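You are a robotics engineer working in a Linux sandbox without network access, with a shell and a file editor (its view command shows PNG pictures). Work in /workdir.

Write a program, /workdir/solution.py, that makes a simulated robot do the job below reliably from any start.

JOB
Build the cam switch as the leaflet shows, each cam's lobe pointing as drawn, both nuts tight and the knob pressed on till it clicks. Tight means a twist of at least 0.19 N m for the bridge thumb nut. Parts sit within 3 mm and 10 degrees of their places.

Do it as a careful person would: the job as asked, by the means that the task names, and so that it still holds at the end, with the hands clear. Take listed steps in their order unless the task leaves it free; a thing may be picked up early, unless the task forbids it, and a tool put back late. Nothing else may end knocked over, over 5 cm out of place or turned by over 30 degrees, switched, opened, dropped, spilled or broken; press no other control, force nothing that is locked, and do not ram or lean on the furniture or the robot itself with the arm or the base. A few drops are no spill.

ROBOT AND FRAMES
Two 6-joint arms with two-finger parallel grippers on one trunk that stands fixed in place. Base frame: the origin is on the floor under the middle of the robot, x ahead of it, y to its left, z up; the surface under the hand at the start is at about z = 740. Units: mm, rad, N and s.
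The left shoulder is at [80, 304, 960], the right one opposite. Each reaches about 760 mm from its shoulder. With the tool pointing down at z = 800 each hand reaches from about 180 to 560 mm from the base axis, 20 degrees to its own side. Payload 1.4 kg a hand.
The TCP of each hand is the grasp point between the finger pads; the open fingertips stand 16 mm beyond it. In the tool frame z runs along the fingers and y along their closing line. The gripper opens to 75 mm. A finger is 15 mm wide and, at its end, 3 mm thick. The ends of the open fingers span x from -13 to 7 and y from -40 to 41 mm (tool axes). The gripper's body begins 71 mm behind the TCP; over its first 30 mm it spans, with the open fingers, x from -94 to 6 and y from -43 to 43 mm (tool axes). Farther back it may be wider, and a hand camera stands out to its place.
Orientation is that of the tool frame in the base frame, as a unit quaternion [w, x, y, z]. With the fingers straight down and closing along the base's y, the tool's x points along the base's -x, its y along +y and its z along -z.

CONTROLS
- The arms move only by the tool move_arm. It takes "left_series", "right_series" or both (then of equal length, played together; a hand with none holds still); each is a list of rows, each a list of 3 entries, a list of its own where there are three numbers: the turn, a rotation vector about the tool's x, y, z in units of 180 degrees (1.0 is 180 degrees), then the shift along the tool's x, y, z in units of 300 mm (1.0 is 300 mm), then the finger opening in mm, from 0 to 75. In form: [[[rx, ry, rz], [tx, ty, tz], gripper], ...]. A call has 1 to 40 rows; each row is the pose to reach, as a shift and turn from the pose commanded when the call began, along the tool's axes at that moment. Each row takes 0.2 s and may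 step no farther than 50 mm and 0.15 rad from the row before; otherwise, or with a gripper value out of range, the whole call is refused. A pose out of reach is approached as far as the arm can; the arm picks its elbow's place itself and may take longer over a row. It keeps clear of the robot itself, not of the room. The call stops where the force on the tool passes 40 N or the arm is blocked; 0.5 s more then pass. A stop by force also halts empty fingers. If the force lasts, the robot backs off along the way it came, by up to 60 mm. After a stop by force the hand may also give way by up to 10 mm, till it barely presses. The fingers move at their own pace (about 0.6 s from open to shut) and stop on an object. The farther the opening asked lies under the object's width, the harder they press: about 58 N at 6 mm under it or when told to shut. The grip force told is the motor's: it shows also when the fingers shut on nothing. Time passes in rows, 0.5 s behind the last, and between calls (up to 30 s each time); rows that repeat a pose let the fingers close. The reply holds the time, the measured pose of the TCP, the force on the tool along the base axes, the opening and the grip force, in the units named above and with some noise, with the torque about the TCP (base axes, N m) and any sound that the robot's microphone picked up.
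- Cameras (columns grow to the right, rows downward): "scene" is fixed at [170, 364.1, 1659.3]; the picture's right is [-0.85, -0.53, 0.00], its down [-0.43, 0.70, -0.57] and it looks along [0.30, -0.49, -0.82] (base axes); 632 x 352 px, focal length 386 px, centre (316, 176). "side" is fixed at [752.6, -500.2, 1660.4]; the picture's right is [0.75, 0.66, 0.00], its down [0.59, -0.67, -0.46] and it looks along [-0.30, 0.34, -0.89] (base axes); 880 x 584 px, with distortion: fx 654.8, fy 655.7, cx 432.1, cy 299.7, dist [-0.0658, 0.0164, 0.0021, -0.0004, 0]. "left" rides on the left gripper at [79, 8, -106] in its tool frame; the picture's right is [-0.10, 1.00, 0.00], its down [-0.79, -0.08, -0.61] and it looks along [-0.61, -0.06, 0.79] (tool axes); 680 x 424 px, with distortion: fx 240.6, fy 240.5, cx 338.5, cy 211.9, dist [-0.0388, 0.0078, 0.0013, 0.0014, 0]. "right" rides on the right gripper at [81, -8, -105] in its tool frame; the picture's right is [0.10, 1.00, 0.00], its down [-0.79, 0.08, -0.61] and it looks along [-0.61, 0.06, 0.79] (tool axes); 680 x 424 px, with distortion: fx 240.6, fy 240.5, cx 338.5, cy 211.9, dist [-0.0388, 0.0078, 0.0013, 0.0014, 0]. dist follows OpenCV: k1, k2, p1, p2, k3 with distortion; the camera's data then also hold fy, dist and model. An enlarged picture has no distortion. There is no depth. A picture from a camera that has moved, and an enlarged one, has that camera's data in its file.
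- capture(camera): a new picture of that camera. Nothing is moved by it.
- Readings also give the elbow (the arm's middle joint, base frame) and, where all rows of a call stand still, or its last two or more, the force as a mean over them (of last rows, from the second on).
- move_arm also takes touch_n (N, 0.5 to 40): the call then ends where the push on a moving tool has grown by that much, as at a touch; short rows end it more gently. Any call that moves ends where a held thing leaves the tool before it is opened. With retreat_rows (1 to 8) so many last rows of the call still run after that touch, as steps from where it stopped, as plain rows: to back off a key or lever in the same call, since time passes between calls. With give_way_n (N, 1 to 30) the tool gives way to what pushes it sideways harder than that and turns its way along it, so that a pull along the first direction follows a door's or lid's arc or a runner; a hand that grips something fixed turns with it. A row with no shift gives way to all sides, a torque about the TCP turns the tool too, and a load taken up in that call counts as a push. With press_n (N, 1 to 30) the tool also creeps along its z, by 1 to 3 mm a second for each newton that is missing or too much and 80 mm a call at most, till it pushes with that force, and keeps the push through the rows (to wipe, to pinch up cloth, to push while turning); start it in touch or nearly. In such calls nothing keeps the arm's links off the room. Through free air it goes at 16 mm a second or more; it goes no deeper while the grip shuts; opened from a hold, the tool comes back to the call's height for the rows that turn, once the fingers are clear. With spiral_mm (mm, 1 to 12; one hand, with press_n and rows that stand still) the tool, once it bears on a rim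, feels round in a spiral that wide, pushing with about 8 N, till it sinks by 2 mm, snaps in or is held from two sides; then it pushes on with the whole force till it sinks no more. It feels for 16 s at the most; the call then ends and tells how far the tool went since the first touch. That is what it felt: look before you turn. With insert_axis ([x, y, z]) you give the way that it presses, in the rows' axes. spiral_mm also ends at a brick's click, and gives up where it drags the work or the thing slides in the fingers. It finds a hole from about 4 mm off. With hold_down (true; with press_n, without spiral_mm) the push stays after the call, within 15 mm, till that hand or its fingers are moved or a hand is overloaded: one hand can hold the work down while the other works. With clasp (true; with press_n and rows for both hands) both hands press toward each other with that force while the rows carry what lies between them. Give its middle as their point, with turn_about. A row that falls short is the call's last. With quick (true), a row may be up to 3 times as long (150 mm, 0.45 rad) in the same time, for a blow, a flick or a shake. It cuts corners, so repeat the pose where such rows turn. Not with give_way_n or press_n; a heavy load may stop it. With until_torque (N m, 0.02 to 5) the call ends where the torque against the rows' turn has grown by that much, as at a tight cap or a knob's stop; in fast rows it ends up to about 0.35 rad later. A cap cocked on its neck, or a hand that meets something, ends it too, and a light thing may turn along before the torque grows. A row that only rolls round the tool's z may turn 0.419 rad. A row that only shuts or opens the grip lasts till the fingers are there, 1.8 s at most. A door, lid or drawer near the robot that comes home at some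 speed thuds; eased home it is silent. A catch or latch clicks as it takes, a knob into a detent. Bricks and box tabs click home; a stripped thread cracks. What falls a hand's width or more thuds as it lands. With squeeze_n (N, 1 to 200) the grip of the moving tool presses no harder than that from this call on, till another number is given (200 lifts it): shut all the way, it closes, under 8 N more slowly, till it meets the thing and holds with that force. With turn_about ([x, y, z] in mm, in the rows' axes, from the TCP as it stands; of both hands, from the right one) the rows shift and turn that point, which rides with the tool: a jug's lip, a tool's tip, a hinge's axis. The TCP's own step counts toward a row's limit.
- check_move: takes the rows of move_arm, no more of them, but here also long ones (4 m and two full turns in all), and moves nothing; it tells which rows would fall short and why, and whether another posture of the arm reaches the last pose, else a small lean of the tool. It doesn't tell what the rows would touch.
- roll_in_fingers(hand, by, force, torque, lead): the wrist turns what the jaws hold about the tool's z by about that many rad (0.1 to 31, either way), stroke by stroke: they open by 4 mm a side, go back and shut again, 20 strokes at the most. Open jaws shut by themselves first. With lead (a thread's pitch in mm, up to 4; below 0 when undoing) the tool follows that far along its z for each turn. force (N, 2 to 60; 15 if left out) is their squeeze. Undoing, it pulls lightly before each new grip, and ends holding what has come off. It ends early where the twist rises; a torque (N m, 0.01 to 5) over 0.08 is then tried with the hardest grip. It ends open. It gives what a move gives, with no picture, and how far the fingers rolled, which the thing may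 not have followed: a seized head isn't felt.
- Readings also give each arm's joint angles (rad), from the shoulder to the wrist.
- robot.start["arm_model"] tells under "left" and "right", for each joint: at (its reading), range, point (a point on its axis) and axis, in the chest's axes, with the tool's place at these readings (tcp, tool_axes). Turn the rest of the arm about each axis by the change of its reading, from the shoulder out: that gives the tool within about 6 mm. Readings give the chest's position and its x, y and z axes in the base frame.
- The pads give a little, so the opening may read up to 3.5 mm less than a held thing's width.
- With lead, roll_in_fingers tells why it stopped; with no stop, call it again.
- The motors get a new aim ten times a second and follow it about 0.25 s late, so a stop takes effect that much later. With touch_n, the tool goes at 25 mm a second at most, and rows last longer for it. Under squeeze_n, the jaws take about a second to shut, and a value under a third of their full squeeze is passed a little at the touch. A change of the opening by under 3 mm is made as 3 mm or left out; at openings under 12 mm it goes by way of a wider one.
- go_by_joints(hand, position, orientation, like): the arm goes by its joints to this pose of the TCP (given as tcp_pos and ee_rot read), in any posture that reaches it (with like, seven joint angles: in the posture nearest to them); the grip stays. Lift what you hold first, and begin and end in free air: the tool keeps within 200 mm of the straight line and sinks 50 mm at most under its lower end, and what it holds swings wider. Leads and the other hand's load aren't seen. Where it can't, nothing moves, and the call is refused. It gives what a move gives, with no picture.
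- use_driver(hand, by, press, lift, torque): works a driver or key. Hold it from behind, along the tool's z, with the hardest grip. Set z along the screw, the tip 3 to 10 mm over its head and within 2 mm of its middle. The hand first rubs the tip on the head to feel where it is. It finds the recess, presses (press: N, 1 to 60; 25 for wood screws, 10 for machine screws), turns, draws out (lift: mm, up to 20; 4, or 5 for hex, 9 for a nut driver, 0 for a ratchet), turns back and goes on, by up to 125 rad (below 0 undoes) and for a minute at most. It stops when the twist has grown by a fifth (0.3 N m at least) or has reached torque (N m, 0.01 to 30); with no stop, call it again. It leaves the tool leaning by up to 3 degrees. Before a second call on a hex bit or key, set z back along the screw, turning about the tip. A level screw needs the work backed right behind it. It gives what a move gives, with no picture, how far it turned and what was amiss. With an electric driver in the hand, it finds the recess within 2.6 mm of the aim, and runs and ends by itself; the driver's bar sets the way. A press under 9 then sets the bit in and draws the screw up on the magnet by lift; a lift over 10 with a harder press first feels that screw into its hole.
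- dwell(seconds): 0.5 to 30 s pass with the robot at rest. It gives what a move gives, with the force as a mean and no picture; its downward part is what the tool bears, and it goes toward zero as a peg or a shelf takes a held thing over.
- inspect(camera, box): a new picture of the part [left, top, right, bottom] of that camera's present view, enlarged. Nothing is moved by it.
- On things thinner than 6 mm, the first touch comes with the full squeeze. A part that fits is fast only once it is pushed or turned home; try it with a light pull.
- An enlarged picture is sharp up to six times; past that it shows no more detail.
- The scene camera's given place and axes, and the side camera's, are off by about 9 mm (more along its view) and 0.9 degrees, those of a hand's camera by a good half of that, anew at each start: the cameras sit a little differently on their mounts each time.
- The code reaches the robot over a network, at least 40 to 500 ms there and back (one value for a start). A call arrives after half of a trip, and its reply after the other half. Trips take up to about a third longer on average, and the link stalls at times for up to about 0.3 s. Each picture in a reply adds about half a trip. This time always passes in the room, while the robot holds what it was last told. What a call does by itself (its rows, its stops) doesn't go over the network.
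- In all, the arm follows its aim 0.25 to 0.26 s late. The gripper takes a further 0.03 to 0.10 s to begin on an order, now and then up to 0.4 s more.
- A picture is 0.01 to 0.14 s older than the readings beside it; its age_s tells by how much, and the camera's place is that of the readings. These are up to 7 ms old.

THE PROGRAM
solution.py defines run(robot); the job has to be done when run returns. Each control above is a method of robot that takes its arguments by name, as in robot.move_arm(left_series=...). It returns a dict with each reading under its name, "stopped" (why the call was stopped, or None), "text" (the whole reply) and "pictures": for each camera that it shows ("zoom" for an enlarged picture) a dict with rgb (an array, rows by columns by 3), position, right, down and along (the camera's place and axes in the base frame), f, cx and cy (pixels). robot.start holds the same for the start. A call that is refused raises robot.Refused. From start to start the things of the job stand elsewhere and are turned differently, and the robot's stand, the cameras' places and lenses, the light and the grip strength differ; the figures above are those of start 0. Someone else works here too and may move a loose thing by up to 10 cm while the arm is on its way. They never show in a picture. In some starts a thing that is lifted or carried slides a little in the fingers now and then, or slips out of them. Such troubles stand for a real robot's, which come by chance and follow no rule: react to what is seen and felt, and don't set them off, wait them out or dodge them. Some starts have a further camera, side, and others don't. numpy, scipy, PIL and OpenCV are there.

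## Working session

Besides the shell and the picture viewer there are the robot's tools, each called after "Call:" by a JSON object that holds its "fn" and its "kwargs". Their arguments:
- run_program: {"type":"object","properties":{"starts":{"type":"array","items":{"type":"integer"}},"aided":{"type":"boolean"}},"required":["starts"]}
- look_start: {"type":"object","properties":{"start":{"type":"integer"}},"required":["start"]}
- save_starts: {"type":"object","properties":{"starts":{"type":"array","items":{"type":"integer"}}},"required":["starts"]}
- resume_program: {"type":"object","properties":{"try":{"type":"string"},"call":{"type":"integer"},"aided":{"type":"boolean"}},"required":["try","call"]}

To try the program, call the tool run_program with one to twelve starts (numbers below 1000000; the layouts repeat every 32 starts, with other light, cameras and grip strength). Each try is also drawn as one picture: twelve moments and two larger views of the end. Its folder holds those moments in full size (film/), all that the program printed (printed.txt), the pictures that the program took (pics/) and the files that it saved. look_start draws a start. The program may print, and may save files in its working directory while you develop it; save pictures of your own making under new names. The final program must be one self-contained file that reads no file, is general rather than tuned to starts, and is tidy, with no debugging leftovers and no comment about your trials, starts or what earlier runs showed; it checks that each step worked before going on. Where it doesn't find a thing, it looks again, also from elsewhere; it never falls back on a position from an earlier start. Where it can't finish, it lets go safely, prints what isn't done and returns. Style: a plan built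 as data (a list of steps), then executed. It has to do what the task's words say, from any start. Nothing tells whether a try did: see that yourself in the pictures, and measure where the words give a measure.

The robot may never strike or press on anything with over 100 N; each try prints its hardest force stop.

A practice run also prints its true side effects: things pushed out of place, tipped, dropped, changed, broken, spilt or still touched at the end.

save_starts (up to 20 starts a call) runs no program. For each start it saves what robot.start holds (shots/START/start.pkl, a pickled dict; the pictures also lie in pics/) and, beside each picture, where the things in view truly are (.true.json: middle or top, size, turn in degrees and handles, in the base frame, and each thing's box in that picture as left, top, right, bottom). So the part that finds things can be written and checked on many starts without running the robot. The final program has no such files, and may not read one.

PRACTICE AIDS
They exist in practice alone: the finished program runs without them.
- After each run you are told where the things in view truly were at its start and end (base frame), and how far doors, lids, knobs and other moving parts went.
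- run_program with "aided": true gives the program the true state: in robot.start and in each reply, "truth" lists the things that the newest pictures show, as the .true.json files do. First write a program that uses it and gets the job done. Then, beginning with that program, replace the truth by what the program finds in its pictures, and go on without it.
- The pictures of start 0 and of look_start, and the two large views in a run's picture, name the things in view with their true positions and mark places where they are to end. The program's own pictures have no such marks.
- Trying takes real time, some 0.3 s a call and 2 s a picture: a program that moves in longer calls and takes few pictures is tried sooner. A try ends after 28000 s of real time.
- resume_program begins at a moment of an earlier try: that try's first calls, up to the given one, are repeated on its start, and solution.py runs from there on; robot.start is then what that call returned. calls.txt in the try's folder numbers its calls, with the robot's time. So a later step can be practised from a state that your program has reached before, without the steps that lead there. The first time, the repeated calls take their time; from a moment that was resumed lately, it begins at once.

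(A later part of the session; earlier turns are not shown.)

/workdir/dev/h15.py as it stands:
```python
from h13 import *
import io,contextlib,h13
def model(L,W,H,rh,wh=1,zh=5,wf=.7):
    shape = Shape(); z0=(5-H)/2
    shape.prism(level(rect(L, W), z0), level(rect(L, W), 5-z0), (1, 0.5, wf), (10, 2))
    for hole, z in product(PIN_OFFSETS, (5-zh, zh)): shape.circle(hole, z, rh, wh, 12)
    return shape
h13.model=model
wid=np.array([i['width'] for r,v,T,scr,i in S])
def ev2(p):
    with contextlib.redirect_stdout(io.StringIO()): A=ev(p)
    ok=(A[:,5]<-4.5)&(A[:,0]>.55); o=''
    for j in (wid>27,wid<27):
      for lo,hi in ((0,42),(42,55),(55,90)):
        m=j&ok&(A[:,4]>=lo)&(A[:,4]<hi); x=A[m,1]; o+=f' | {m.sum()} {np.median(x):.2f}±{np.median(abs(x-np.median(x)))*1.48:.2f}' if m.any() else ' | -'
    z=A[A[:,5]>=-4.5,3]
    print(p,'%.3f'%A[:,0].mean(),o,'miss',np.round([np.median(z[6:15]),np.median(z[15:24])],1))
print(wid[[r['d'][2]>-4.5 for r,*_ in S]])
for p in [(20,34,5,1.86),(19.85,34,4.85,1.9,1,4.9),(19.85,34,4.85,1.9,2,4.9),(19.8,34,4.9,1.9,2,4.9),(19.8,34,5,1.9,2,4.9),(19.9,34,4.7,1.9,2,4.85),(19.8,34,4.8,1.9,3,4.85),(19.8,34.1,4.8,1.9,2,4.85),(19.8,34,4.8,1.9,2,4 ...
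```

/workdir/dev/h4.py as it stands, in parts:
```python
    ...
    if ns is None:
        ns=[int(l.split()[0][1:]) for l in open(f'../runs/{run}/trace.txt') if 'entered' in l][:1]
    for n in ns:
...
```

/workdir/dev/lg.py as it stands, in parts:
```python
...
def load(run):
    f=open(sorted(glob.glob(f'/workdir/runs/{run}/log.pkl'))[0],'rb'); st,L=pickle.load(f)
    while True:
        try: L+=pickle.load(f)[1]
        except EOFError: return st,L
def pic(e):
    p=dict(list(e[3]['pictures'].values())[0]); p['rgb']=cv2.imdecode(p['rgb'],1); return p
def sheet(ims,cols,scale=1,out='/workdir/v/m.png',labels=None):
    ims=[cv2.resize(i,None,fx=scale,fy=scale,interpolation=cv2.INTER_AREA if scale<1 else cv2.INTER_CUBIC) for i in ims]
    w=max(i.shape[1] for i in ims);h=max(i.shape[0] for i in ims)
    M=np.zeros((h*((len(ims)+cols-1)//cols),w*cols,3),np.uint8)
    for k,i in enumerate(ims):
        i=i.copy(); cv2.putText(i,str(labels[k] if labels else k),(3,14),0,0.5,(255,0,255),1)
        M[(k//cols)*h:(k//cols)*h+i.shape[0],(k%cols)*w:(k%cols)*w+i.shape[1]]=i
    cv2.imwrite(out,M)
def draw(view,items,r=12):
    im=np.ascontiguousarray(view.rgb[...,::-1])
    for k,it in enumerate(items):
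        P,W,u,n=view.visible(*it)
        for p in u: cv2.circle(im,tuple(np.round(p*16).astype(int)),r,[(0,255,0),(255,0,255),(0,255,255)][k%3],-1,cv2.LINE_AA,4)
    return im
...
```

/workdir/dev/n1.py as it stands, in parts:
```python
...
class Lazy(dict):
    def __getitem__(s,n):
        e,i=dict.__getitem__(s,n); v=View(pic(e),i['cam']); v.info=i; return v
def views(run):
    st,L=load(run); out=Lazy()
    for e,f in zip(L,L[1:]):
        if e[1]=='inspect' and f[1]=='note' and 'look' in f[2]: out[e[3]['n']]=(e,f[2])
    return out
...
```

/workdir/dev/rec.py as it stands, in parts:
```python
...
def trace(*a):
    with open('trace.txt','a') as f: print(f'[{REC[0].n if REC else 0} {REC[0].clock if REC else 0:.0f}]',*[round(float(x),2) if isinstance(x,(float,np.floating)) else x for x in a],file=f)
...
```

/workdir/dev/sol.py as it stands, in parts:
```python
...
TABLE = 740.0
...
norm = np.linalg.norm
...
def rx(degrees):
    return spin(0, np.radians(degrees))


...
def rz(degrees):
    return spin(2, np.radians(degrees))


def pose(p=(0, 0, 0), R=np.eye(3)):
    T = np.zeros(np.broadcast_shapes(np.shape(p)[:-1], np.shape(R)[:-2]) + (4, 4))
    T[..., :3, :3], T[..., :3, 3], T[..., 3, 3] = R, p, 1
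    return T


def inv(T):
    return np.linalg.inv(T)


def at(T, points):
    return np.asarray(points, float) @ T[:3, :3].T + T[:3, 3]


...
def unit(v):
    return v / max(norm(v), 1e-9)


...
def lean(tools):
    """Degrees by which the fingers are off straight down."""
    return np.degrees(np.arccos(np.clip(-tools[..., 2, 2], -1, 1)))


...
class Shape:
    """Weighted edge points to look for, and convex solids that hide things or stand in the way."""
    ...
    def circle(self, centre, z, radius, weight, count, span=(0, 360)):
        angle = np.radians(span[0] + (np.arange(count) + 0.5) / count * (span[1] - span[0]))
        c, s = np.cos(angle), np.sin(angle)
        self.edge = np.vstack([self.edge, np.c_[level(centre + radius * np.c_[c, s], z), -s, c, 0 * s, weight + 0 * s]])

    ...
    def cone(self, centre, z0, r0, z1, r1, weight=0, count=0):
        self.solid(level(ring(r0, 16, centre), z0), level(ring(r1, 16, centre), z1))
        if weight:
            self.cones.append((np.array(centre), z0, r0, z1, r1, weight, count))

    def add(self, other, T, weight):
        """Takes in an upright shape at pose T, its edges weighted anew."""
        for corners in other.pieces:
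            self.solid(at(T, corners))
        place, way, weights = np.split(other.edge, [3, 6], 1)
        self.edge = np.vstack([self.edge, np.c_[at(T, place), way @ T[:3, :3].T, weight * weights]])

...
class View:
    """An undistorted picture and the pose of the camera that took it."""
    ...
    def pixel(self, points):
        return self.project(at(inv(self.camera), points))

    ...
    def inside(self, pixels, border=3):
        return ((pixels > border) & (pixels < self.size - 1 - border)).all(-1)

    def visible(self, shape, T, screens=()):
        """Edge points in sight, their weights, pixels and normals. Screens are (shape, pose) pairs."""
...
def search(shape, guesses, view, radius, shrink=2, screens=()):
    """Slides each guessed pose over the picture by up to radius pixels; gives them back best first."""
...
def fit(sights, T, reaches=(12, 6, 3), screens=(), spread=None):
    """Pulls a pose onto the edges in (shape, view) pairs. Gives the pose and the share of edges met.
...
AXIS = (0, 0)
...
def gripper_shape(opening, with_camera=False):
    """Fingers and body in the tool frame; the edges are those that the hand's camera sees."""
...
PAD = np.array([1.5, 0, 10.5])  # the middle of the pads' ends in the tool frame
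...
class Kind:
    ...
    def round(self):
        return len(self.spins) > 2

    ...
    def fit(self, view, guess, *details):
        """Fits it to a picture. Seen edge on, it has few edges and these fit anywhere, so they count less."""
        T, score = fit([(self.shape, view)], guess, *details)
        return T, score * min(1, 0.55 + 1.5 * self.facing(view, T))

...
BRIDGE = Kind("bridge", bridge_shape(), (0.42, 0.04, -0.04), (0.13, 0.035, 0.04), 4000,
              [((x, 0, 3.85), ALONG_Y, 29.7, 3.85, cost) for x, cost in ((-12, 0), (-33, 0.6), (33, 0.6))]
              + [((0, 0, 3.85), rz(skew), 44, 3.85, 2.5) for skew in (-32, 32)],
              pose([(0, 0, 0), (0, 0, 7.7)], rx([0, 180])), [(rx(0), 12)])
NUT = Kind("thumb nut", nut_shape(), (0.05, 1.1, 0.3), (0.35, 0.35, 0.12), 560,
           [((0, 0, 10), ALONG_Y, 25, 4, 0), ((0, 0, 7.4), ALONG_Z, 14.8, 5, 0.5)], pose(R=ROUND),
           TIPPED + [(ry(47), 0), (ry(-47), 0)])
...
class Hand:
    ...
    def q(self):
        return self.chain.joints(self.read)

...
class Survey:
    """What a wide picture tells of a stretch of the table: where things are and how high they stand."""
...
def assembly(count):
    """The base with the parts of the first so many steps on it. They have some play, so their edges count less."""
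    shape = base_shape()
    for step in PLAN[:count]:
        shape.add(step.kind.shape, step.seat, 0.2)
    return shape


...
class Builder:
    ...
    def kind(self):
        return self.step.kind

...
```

```bash
cd /workdir/dev; cat > h16.py <<'E'
import io,contextlib
with contextlib.redirect_stdout(io.StringIO()):
    exec(open('h15.py').read().split('print(wid')[0])
import h14
h13.model=h14.model
for p in [(20,34,5,1.9,.35,.3,1,4.9),(20,34,5,1.9,.3,.3,1.5,4.9),(20,34,5,1.9,.3,0.01,1.5,4.9),(20.05,34.05,5,1.9,.35,.3,1.5,4.9),(20.1,34.1,5.05,1.9,.4,.3,1.5,4.9),(20.1,34.1,5.1,1.9,.5,.3,1.5,4.9),(20.1,34.1,5,1.9,.4,.3,2,4.9),(20.1,34.1,5,1.9,.4,1,2,4.9)]: ev2(p)
E
python3 h16.py
```

```text
(20, 34, 5, 1.9, 0.35, 0.3, 1, 4.9) 0.727  | 6 0.03±0.43 | 18 -0.11±0.45 | 31 -0.29±0.38 | - | - | 10 -0.47±0.32 miss [-0.   0.6]
(20, 34, 5, 1.9, 0.3, 0.3, 1.5, 4.9) 0.728  | 6 0.10±0.44 | 18 -0.03±0.41 | 31 -0.19±0.39 | - | - | 10 -0.41±0.37 miss [-0.2  0.1]
(20, 34, 5, 1.9, 0.3, 0.01, 1.5, 4.9) 0.739  | 6 0.10±0.45 | 18 -0.18±0.46 | 31 -0.18±0.47 | - | - | 10 -0.38±0.25 miss [-0.1  0.6]
(20.05, 34.05, 5, 1.9, 0.35, 0.3, 1.5, 4.9) 0.732  | 6 0.12±0.42 | 18 0.03±0.39 | 31 -0.06±0.39 | - | - | 10 -0.24±0.38 miss [-0.4  0.3]
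(20.1, 34.1, 5.05, 1.9, 0.4, 0.3, 1.5, 4.9) 0.728  | 6 0.18±0.41 | 18 0.11±0.46 | 31 0.03±0.39 | - | - | 10 -0.02±0.23 miss [-0.6 -0.1]
(20.1, 34.1, 5.1, 1.9, 0.5, 0.3, 1.5, 4.9) 0.731  | 6 0.11±0.38 | 18 0.04±0.39 | 31 -0.07±0.42 | - | - | 10 -0.11±0.31 miss [-0.3  0.5]
(20.1, 34.1, 5, 1.9, 0.4, 0.3, 2, 4.9) 0.736  | 6 0.15±0.39 | 18 0.15±0.38 | 31 -0.00±0.46 | - | - | 10 -0.08±0.31 miss [-0.5  0.4]
(20.1, 34.1, 5, 1.9, 0.4, 1, 2, 4.9) 0.721  | 6 0.13±0.37 | 18 0.00±0.61 | 31 -0.07±0.38 | - | - | 10 -0.05±0.28 miss [-0.8  0.1]
```

```bash
cd /workdir/dev; cat > h17.py <<'E'
from lg import *
R=[r for r in pickle.load(open('entries.pkl','rb')) if r['k']==12]
ims=[];lab=[];seen=set()
for r in R:
    p,i=r['before'][0]; cam=at(inv(i['base']),i['cam'][:3,3]); pad=at(i['grip'],PAD); ang=np.degrees(np.arccos(-(inv(i['base'])@i['tool'])[2,:3]@unit(PAD-[80,0,-106])))
    key=(r['run'],round(ang/8))
    if key in seen: continue
    seen.add(key)
    print(r['run'],r['n'],'cam',cam,'pad',pad,'view %.0f lean %.0f'%(ang,lean(i['tool'])),r['d'][:3])
    ims.append(np.ascontiguousarray(cv2.imdecode(p['rgb'],1)[::-1,::-1,::-1])); lab.append(r['run'][-2:]+' %d'%ang)
sheet(ims,4,0.55,labels=lab)
E
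python3 h17.py; grep -h "closed 3[01]\.[0-9]" ../runs/0{29,31}*/trace.txt | wc -l
```

```text
029_start37 1146 cam [127.55   7.7  130.52] pad [-13.33  -0.26  10.02] view 82 lean 48 [ 0.12 -0.06 -4.17]
029_start41 606 cam [120.74 -12.35 160.25] pad [-12.67  -0.49  10.29] view 72 lean 39 [-10.99  -1.49   0.86]
029_start41 648 cam [-136.81   12.15  191.77] pad [-15.03   0.08   7.45] view 58 lean 24 [ -1.36  -0.5  -10.66]
031_start42 531 cam [-119.73    5.68  198.13] pad [-12.33  -0.09   7.59] view 52 lean 18 [-0.6  -0.51 -9.1 ]
031_start43 1066 cam [-30.61  -8.58 233.53] pad [-14.1    0.01   7.83] view 9 lean 26 [-0.55  0.07  2.76]
031_start46 714 cam [-76.28  11.18 191.66] pad [33.75 -0.03  9.46] view 57 lean 22 [-0.6   0.88  4.96]
031_start46 968 cam [-81.1   15.88 181.07] pad [34.19  0.02  7.17] view 60 lean 26 [1.19 1.8  4.48]
031_start47 620 cam [-24.85 -15.7  249.58] pad [-11.44   0.     7.86] view 8 lean 24 [-2.89  4.47  1.51]
031_start48 585 cam [-112.82    8.96  197.85] pad [-11.95  -0.05   6.57] view 48 lean 14 [ 0.15 -0.42 -9.08]
031_start51 530 cam [154.55  13.27 175.45] pad [33.51 -0.    5.36] view 64 lean 30 [-0.1  -0.62 -7.81]
031_start52 587 cam [111.64  10.5  185.61] pad [-12.37  -0.01   8.65] view 58 lean 24 [ 0.72 -0.49 -7.92]
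031_start53 781 cam [148.53   5.54 186.76] pad [33.19 -0.11  7.1 ] view 59 lean 25 [ -0.3  -0.7 -10. ]
8
```

View /workdir/v/m.png

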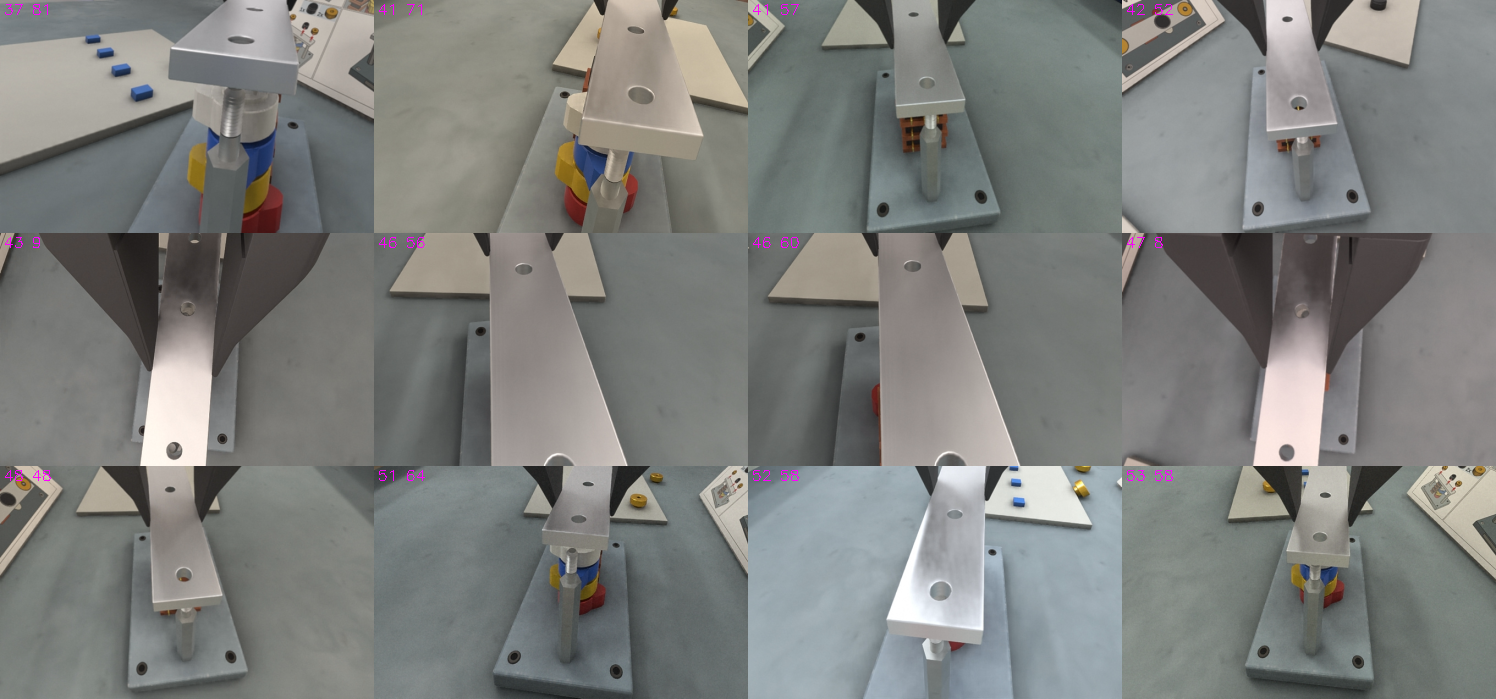

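```bash
cd /workdir/dev; cat > h18.py <<'E'
# collect bridge survey pictures
from n1 import *
R=[]
for f in sorted(glob.glob('../runs/031*/trace.txt')+glob.glob('../runs/029*/trace.txt')):
    run=f.split('/')[2]; T=open(f).read().split('\n'); a=[l for l in T if 'step 12' in l]
    if not a: continue
    a=int(a[0].split()[0][1:]); V=views(run)
    fe=[l for l in T if 'fetch bridge' in l]; b=int(fe[0].split()[0][1:]) if fe else a+60
    k=0
    for n in sorted(V):
        if a<n<=min(b,a+70):
            e,i=dict.__getitem__(V,n); box=e[2]['box']
            if box[2]-box[0]>330 and k<4: R.append((run,n,pic(e)|{'rgb':list(e[3]['pictures'].values())[0]['rgb']},i,fe[:1])); k+=1
pickle.dump(R,open('bridges.pkl','wb'))
ims=[];lab=[]
for run,n,p,i,fe in R:
    print(run,n,i['cam'][:3,3],fe[0][:70] if fe else '')
    if run[-2:] in ('43','49') and len([l for l in lab if l[:2]==run[-2:]])<2:
        p=dict(p); p['rgb']=cv2.imdecode(p['rgb'],1); v=View(p,i['cam']); s=Survey(v,[(gripper_shape(round(i['width']*2)/2),i['tool']),(assembly(12),i['base'])],i['cam'][1,3])
        m=(norm((s.tones-BRIDGE.tone)/BRIDGE.tolerance,axis=-1)<1.9); im=v.rgb[...,::-1].copy(); ims.append(im[::-1,::-1].copy()); im[m]=(0,0,255); ims.append(im[::-1,::-1].copy()); lab+=[run[-2:]+' %d'%n]*2
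sheet(ims,2,labels=lab)
E
python3 h18.py | cut -c1-140
```

```text
029_start37 648 [ 289.58 -156.28 1068.97] [649 985] fetch bridge right [ inf 2.68] [ 599.39 -135.6   746.18] 0.6
029_start41 578 [ 291.12 -265.19 1068.12] [579 892] fetch bridge right [ inf 2.13] [ 630.32 -242.21  746.11] 1.0
031_start42 495 [ 291.77 -178.52 1068.47] [496 701] fetch bridge right [ inf 2.98] [ 650.89 -201.81  745.23] 4.8
031_start43 586 [ 289.36 -292.63 1071.45] [929 1605] fetch bridge right [ inf 9.04] [ 636.25 -232.35  740.57] 13
031_start43 588 [ 214.56 -291.42 1071.11] [929 1605] fetch bridge right [ inf 9.04] [ 636.25 -232.35  740.57] 13
031_start43 590 [ 289.82  -37.85 1070.11] [929 1605] fetch bridge right [ inf 9.04] [ 636.25 -232.35  740.57] 13
031_start43 592 [ 215.78  -37.14 1051.49] [929 1605] fetch bridge right [ inf 9.04] [ 636.25 -232.35  740.57] 13
031_start46 673 [ 289.69  -93.05 1067.8 ] [674 887] fetch bridge left [0.83 3.34] [446.25 -34.01 748.05] 1.01 23
031_start47 579 [ 289.84 -272.89 1070.16] [580 894] fetch bridge right [ inf 1.66] [ 600.08 -236.62  746.01] 0.8
031_start48 549 [ 290.81 -179.53 1068.4 ] [550 919] fetch bridge right [ inf 2.15] [ 611.08 -175.72  749.46] 0.4
031_start49 681 [ 289.35 -222.05 1068.89] 
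031_start49 683 [ 213.61 -222.89 1069.2 ] 
031_start49 686 [ 291.07   34.07 1070.27] 
031_start49 688 [ 214.21   34.15 1069.61] 
031_start50 598 [ 290.87 -318.83 1070.53] [599 913] fetch bridge right [ inf 3.33] [ 602.86 -284.39  745.55] 0.5
031_start51 478 [ 289.53 -188.46 1070.28] [479 712] fetch bridge right [ inf 1.81] [ 625.35 -185.2   747.46] 6.6
031_start52 507 [ 289.5  -289.66 1070.8 ] [508 760] fetch bridge left [inf inf] [ 655.96 -340.54  737.8 ] 0.74 1
031_start53 747 [ 290.35 -280.08 1071.52] [748 1075] fetch bridge right [ inf 5.38] [ 616.86 -229.19  746.09] 0.
```

View /workdir/v/m.png

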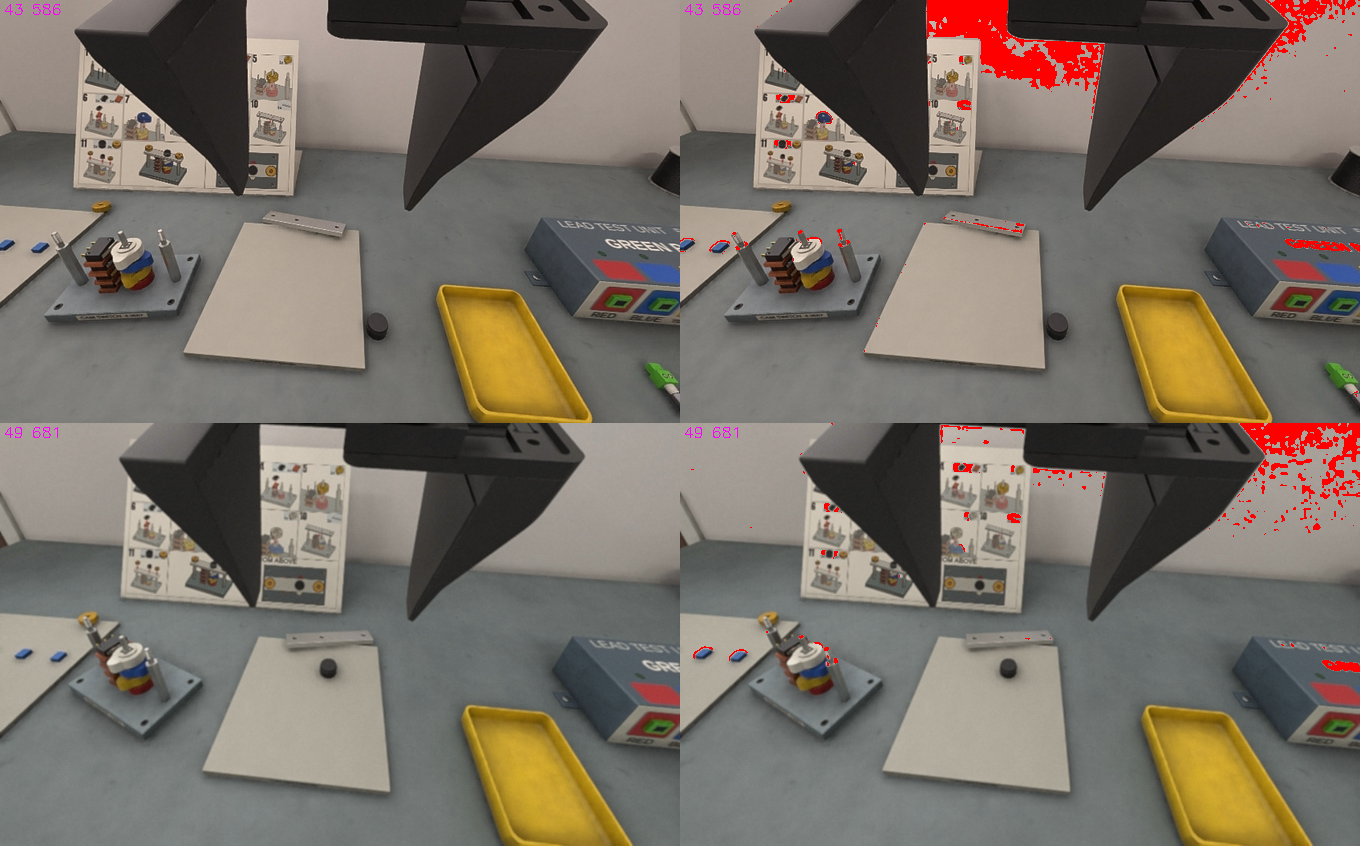

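```bash
cd /workdir/dev; cat > h19.py <<'E'
from lg import *
import time
R=pickle.load(open('bridges.pkl','rb')); seen=set()
def outlines(s,kind,screens):
    view=s.view; middle=s.origin[1]+340
    turns=[yaw@roll for yaw in rz(np.arange(0,180,5)) for roll in rx([0,-13,13])]
    fits=[]
    for x,y in product((330,480,620),(-150,0,150)):
        place=np.array([x,middle+y,TABLE+12.])
        if view.inside(view.pixel(place),-20):
            radius=95*view.f/norm(place-view.camera[:3,3])
            guesses=[pose(place-R@kind.middle,R) for R in turns]
            fits+=[fit([(kind.shape,view)],T,(4,3),screens,[30]*3+[12]*3) for T in search(kind.shape,guesses,view,radius,1,screens)[:4]]
    out=[]
    for T,score in sorted(fits,key=score_of,reverse=True):
        p=at(T,kind.middle); eye=view.camera[:3,3]; p=eye+(p-eye)*(TABLE+13-eye[2])/(p[2]-eye[2])
        if p[0]<700 and all(norm(p-o)>25 for o,_ in out): out.append((p,score))
    return out[:4]
for run,n,p,i,fe in R:
    if run in seen: continue
    seen.add(run); p=dict(p); p['rgb']=cv2.imdecode(p['rgb'],1); v=View(p,i['cam']); scr=[(gripper_shape(round(i['width']*2)/2),i['tool']),(assembly(12),i['base'])]
    s=Survey(v,scr,i['cam'][1,3]); t=time.time(); o=outlines(s,BRIDGE,scr)
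    print(run,fe[0].split(']')[2][:18] if fe else '',' '.join(f'({q[0]:.0f},{q[1]:.0f}) {sc:.2f}' for q,sc in o),round(time.time()-t,1))
E
python3 h19.py
```

```text
029_start37  [ 599.39 -135.6   (596,-136) 0.78 (464,-341) 0.43 (551,100) 0.42 (538,-221) 0.37 3.8
029_start41  [ 630.32 -242.21  (627,-242) 0.79 (698,-133) 0.56 (525,-2) 0.46 (500,-315) 0.41 3.4
031_start42  [ 650.89 -201.81  (641,-205) 0.61 (686,47) 0.55 (482,55) 0.49 (440,-171) 0.41 3.9
031_start43  [ 636.25 -232.35  (633,-241) 0.73 (474,-447) 0.54 (700,-32) 0.52 (536,-64) 0.49 4.2
031_start46  [446.25 -34.01 74 (689,52) 0.58 (472,-244) 0.52 (456,-35) 0.51 (460,132) 0.41 3.3
031_start47  [ 600.08 -236.62  (597,-237) 0.78 (696,-127) 0.52 (574,-334) 0.47 (516,-91) 0.41 4.5
031_start48  [ 611.08 -175.72  (611,-176) 0.91 (681,-32) 0.66 (508,-411) 0.38 (572,-178) 0.36 3.6
031_start49  (631,-210) 0.79 (466,-399) 0.44 (540,47) 0.44 (519,-462) 0.39 3.5
031_start50  [ 602.86 -284.39  (599,-285) 0.78 (473,-484) 0.50 (509,-68) 0.44 (697,-57) 0.42 4.1
031_start51  [ 625.35 -185.2   (616,-185) 0.76 (699,-7) 0.54 (664,-17) 0.52 (570,-255) 0.46 3.5
031_start52  [ 655.96 -340.54  (643,-338) 0.89 (467,-441) 0.44 (445,-76) 0.44 (517,-506) 0.44 3.8
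031_start53  [ 616.86 -229.19  (614,-230) 0.89 (559,-7) 0.53 (468,-443) 0.48 (503,-312) 0.48 4.2
```

```bash
cd /workdir/dev; cat > h20.py <<'E'
from n1 import *
V=views('031_start53'); ims=[]
for n,place in ((804,[490,320,748]),(808,[490,320,748]),(820,[343,-171,746]),(812,None)):
    v=V[n]; i=v.info; scr=[(gripper_shape(round(i['width']*2)/2),i['tool'])]
    if place is None: place=at(i['tool'],PAD)
    place=np.array(place,float); scale=v.f/norm(place-v.camera[:3,3])
    for face in (rx(0),rx(180)):
        G=search(NUT.shape,[pose(place-face@NUT.middle,face)],v,15*scale,max(2,round(scale/1.7)),scr)
        T,s=NUT.fit(v,G[0],(9,5,3,3),scr,[30]*3+[12]*3); print(n,round(s,2),at(T,NUT.middle),v.visible(NUT.shape,T,scr)[1].sum())
    c=v.pixel(at(T,NUT.middle)).astype(int); h=int(scale*20)
    big=View(dict(rgb=cv2.resize(v.rgb,None,fx=3,fy=3,interpolation=cv2.INTER_CUBIC),f=v.f*3,cx=(v.centre[0]+.5)*3,cy=(v.centre[1]+.5)*3),v.camera)
    im=draw(big,[(NUT.shape,T,scr)],30); c*=3; h*=3
    ims.append(cv2.resize(im[max(0,c[1]-h):c[1]+h,max(0,c[0]-h):c[0]+h][::-1,::-1],(600,600)))
sheet(ims,2,0.8)
E
python3 h20.py
```

```text
804 0.7 [493.6  319.46 739.45] 83.8
804 0.65 [493.48 319.24 744.19] 101.5
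808 0.57 [492.44 319.67 742.25] 88.2
808 0.55 [492.37 319.72 747.11] 97.1
820 0.55 [ 342.7  -170.15  745.53] 88.0
820 0.52 [ 342.33 -170.77  750.08] 96.3
812 0.44 [491.3  318.78 778.2 ] 60.599999999999994
812 0.52 [491.18 319.38 783.4 ] 71.89999999999999
```

View /workdir/v/m.png

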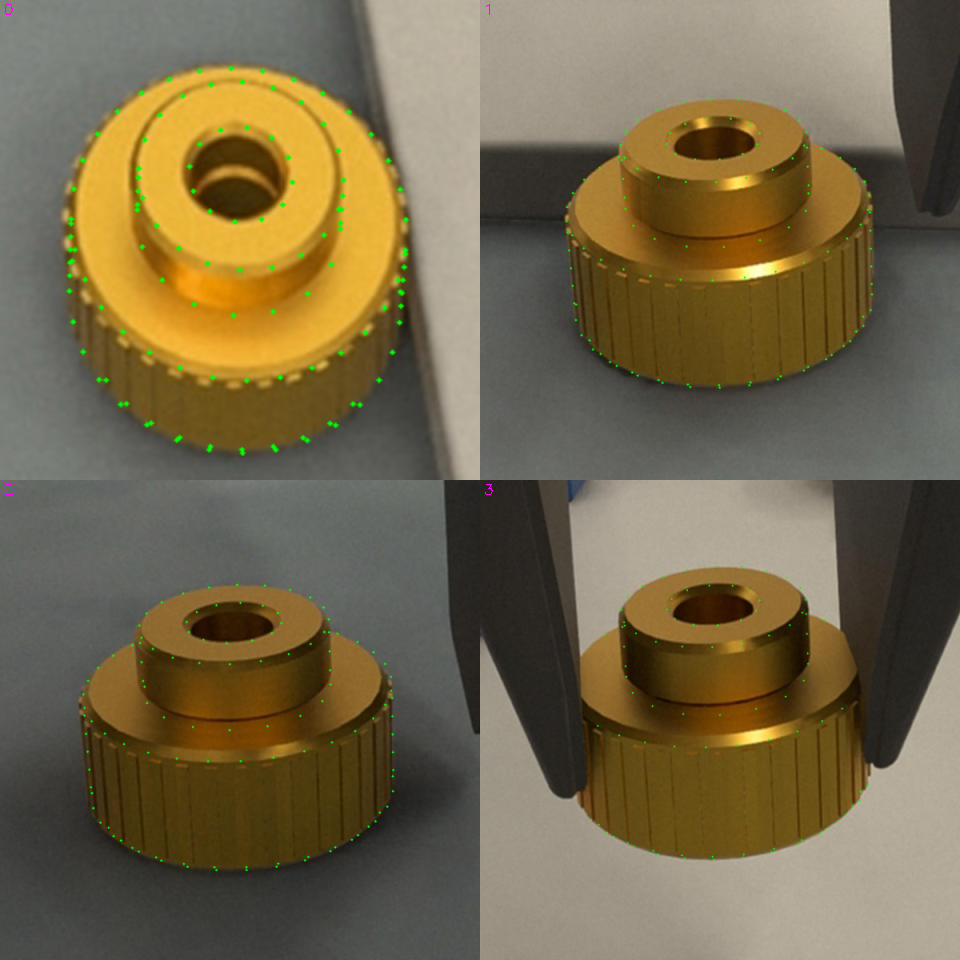

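```bash
cd /workdir/dev; cat > h21.py <<'E'
from n1 import *
def nut(p):
    rc,cc,zr,c,R,Rf,H,rh,z1=p
    shape = Shape()
    shape.cone(AXIS, 0, rc-cc, cc, rc)
    shape.cone(AXIS, cc, rc, zr, rc, 1, 3)
    shape.cone(AXIS, zr, Rf, zr+c, R)
    shape.cone(AXIS, zr+c, R, z1, R, 1, 5)
    shape.cone(AXIS, z1, R, H, Rf)
    for z, radius, weight, count in ((0, rc-cc, 0.8, 20), (cc,rc+.01,0.6,20), (zr, rc+.01, 1, 20), (zr,Rf,0.8,32),(zr+c, R, 0.8, 32), (z1, R+.01, 0.6, 32),
                                     (H, Rf, 0.8, 32), (0, rh, 1, 12), (H, rh, 1, 12)):
        shape.circle(AXIS, z, radius, weight, count)
    return shape
S=[]
def add(run,n,place,face):
    v=VV[run][n]; i=v.info; scr=[(gripper_shape(round(i['width']*2)/2),i['tool'])]
    if place is None: place=at(i['tool'],PAD)
    place=np.array(place,float); scale=v.f/norm(place-v.camera[:3,3]); Ts=[]
    for f in (face,rx(180)@face):
        G=search(NUT.shape,[pose(place-f@NUT.middle,f)],v,15*scale,max(2,round(scale/1.7)),scr)
        Ts.append(NUT.fit(v,G[0],(9,5,3,3),scr,[30]*3+[12]*3)[0])
    S.append([v,Ts[0],scr,Ts[1],run,n])
VV={r:views(r) for r in ('031_start53','031_start42','031_start47','031_start48')}
for n,place in ((804,[490,320,748]),(806,[490,320,748]),(808,[490,320,748]),(818,[343,-171,746]),(820,[343,-171,746]),(812,None),(852,None)): add('031_start53',n,place,rx(180))
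for n in (790,792,794): add('031_start53',n,[490,346,747],rx(0))
for run in ('031_start42','031_start47','031_start48'):
    T=open(f'../runs/{run}/trace.txt').read().split('=== step 13')[1].split('=== step 14')[0].split('\n')
    f=[l for l in T if 'fetch thumb' in l][0]; w=f.replace('[',' ').replace(']',' ').split(); print(f)
    if float(w[11])<5: add(run,int(w[0]),[float(w[8]),float(w[9]),float(w[10])+7],rx(0))
    for l in [l for l in T if 'entered' in l][:1]+[l for l in T if 'gap' in l][-1:]: add(run,int(l.split()[0][1:]),None,rx(0))
def score(p,keep=False):
    sh=nut(p); t=0
    for it in S:
        T,s=fit([(sh,it[0])],it[1],(4,3,3),it[2]); t+=s
        if keep: it[1]=T
    return t/len(S)
p=np.array([7.6,.6,4.8,.6,12.55,11.92,14.83,3.84,14.2]); best=score(p,True)
for st in (.2,.1,.1,.05):
    for k in (0,1,2,3,5,6,7,8):
        for d in (st,-st):
            q=p.copy(); q[k]+=d; s=score(q)
            if s>best: p,best=q,s; score(p,True)
    print(p,best)
sh=nut(p)
for v,T,scr,W,run,n in S:
    a=fit([(sh,v)],T,(4,3,3),scr); b=fit([(sh,v)],W,(9,5,3,3),scr); o=fit([(NUT.shape,v)],T,(4,3,3),scr); ray=unit(T[:3,3]-v.camera[:3,3])
    print(run,n,'right %.2f/%.0f wrong %.2f/%.0f old %.2f depth change %.2f'%(a[1],v.visible(sh,a[0],scr)[1].sum(),b[1],v.visible(sh,b[0],scr)[1].sum(),o[1],(a[0]-o[0])[:3,3]@ray),(inv(o[0])@a[0])[:3,3])
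E
python3 h21.py
```

```text
[547 784] fetch thumb nut left [0.3 inf] [436.52 366.06 744.72] 1.46 16.55 41.0
[766 1114] fetch thumb nut left [0.46  inf] [591.32 161.2  745.95] 1.49 22.53 41.0
[593 1000] fetch thumb nut left [0.3 inf] [469.7  284.06 747.09] 0.29 17.71 41.0
[ 7.8   0.6   5.    0.6  12.55 11.92 14.83  3.84 14.2 ] 0.7314752320491165
[ 7.8   0.6   4.9   0.7  12.55 11.82 14.83  3.94 14.2 ] 0.7475612126018999
[ 7.8   0.6   4.9   0.7  12.55 11.82 14.83  3.94 14.2 ] 0.7515864466543561
[ 7.8   0.55  4.9   0.7  12.55 11.87 14.83  3.94 14.2 ] 0.7543918916066558
031_start53 804 right 0.77/135 wrong 0.69/87 old 0.69 depth change 3.59 [1.95 0.12 3.02]
031_start53 806 right 0.79/127 wrong 0.69/95 old 0.67 depth change -0.80 [-0.09 -0.57 -0.57]
031_start53 808 right 0.70/124 wrong 0.53/101 old 0.55 depth change -0.54 [-0.12 -0.43 -0.33]
031_start53 818 right 0.76/128 wrong 0.66/97 old 0.69 depth change -0.97 [-0.66 -0.23 -0.69]
031_start53 820 right 0.71/122 wrong 0.52/100 old 0.58 depth change 0.48 [-0.03  0.43  0.2 ]
031_start53 812 right 0.67/93 wrong 0.44/73 old 0.48 depth change -0.39 [-0.16 -0.32 -0.17]
031_start53 852 right 0.73/76 wrong 0.48/65 old 0.59 depth change -0.22 [-0.17 -0.08 -0.11]
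031_start53 790 right 0.76/88 wrong 0.49/135 old 0.75 depth change -3.33 [-1.79 -1.11  2.59]
031_start53 792 right 0.79/98 wrong 0.51/127 old 0.78 depth change -1.54 [-0.74  1.06  0.86]
031_start53 794 right 0.77/98 wrong 0.49/122 old 0.75 depth change -1.76 [-0.91  1.33  0.75]
031_start42 547 right 0.76/85 wrong 0.44/130 old 0.80 depth change -0.99 [-0.48 -0.04  0.87]
031_start42 569 right 0.73/59 wrong 0.37/106 old 0.68 depth change -0.53 [-0.1  -0.09  0.51]
031_start42 575 right 0.74/58 wrong 0.37/105 old 0.67 depth change -0.45 [-0.14 -0.03  0.44]
031_start47 766 right 0.78/94 wrong 0.52/132 old 0.75 depth change -2.95 [-2.11  0.52  2.  ]
031_start47 783 right 0.74/72 wrong 0.35/95 old 0.74 depth change -1.89 [-0.06  1.66  0.93]
031_start47 780 right 0.76/65 wrong 0.41/80 old 0.76 depth change -1.54 [-0.07  1.38  0.72]
031_start48 593 right 0.78/87 wrong 0.47/135 old 0.79 depth change -2.05 [-1.15 -0.01  1.7 ]
031_start48 617 right 0.77/68 wrong 0.38/97 old 0.79 depth change -1.45 [0.19 1.2  0.8 ]
031_start48 614 right 0.77/64 wrong 0.39/85 old 0.79 depth change -1.47 [0.04 1.26 0.78]
```

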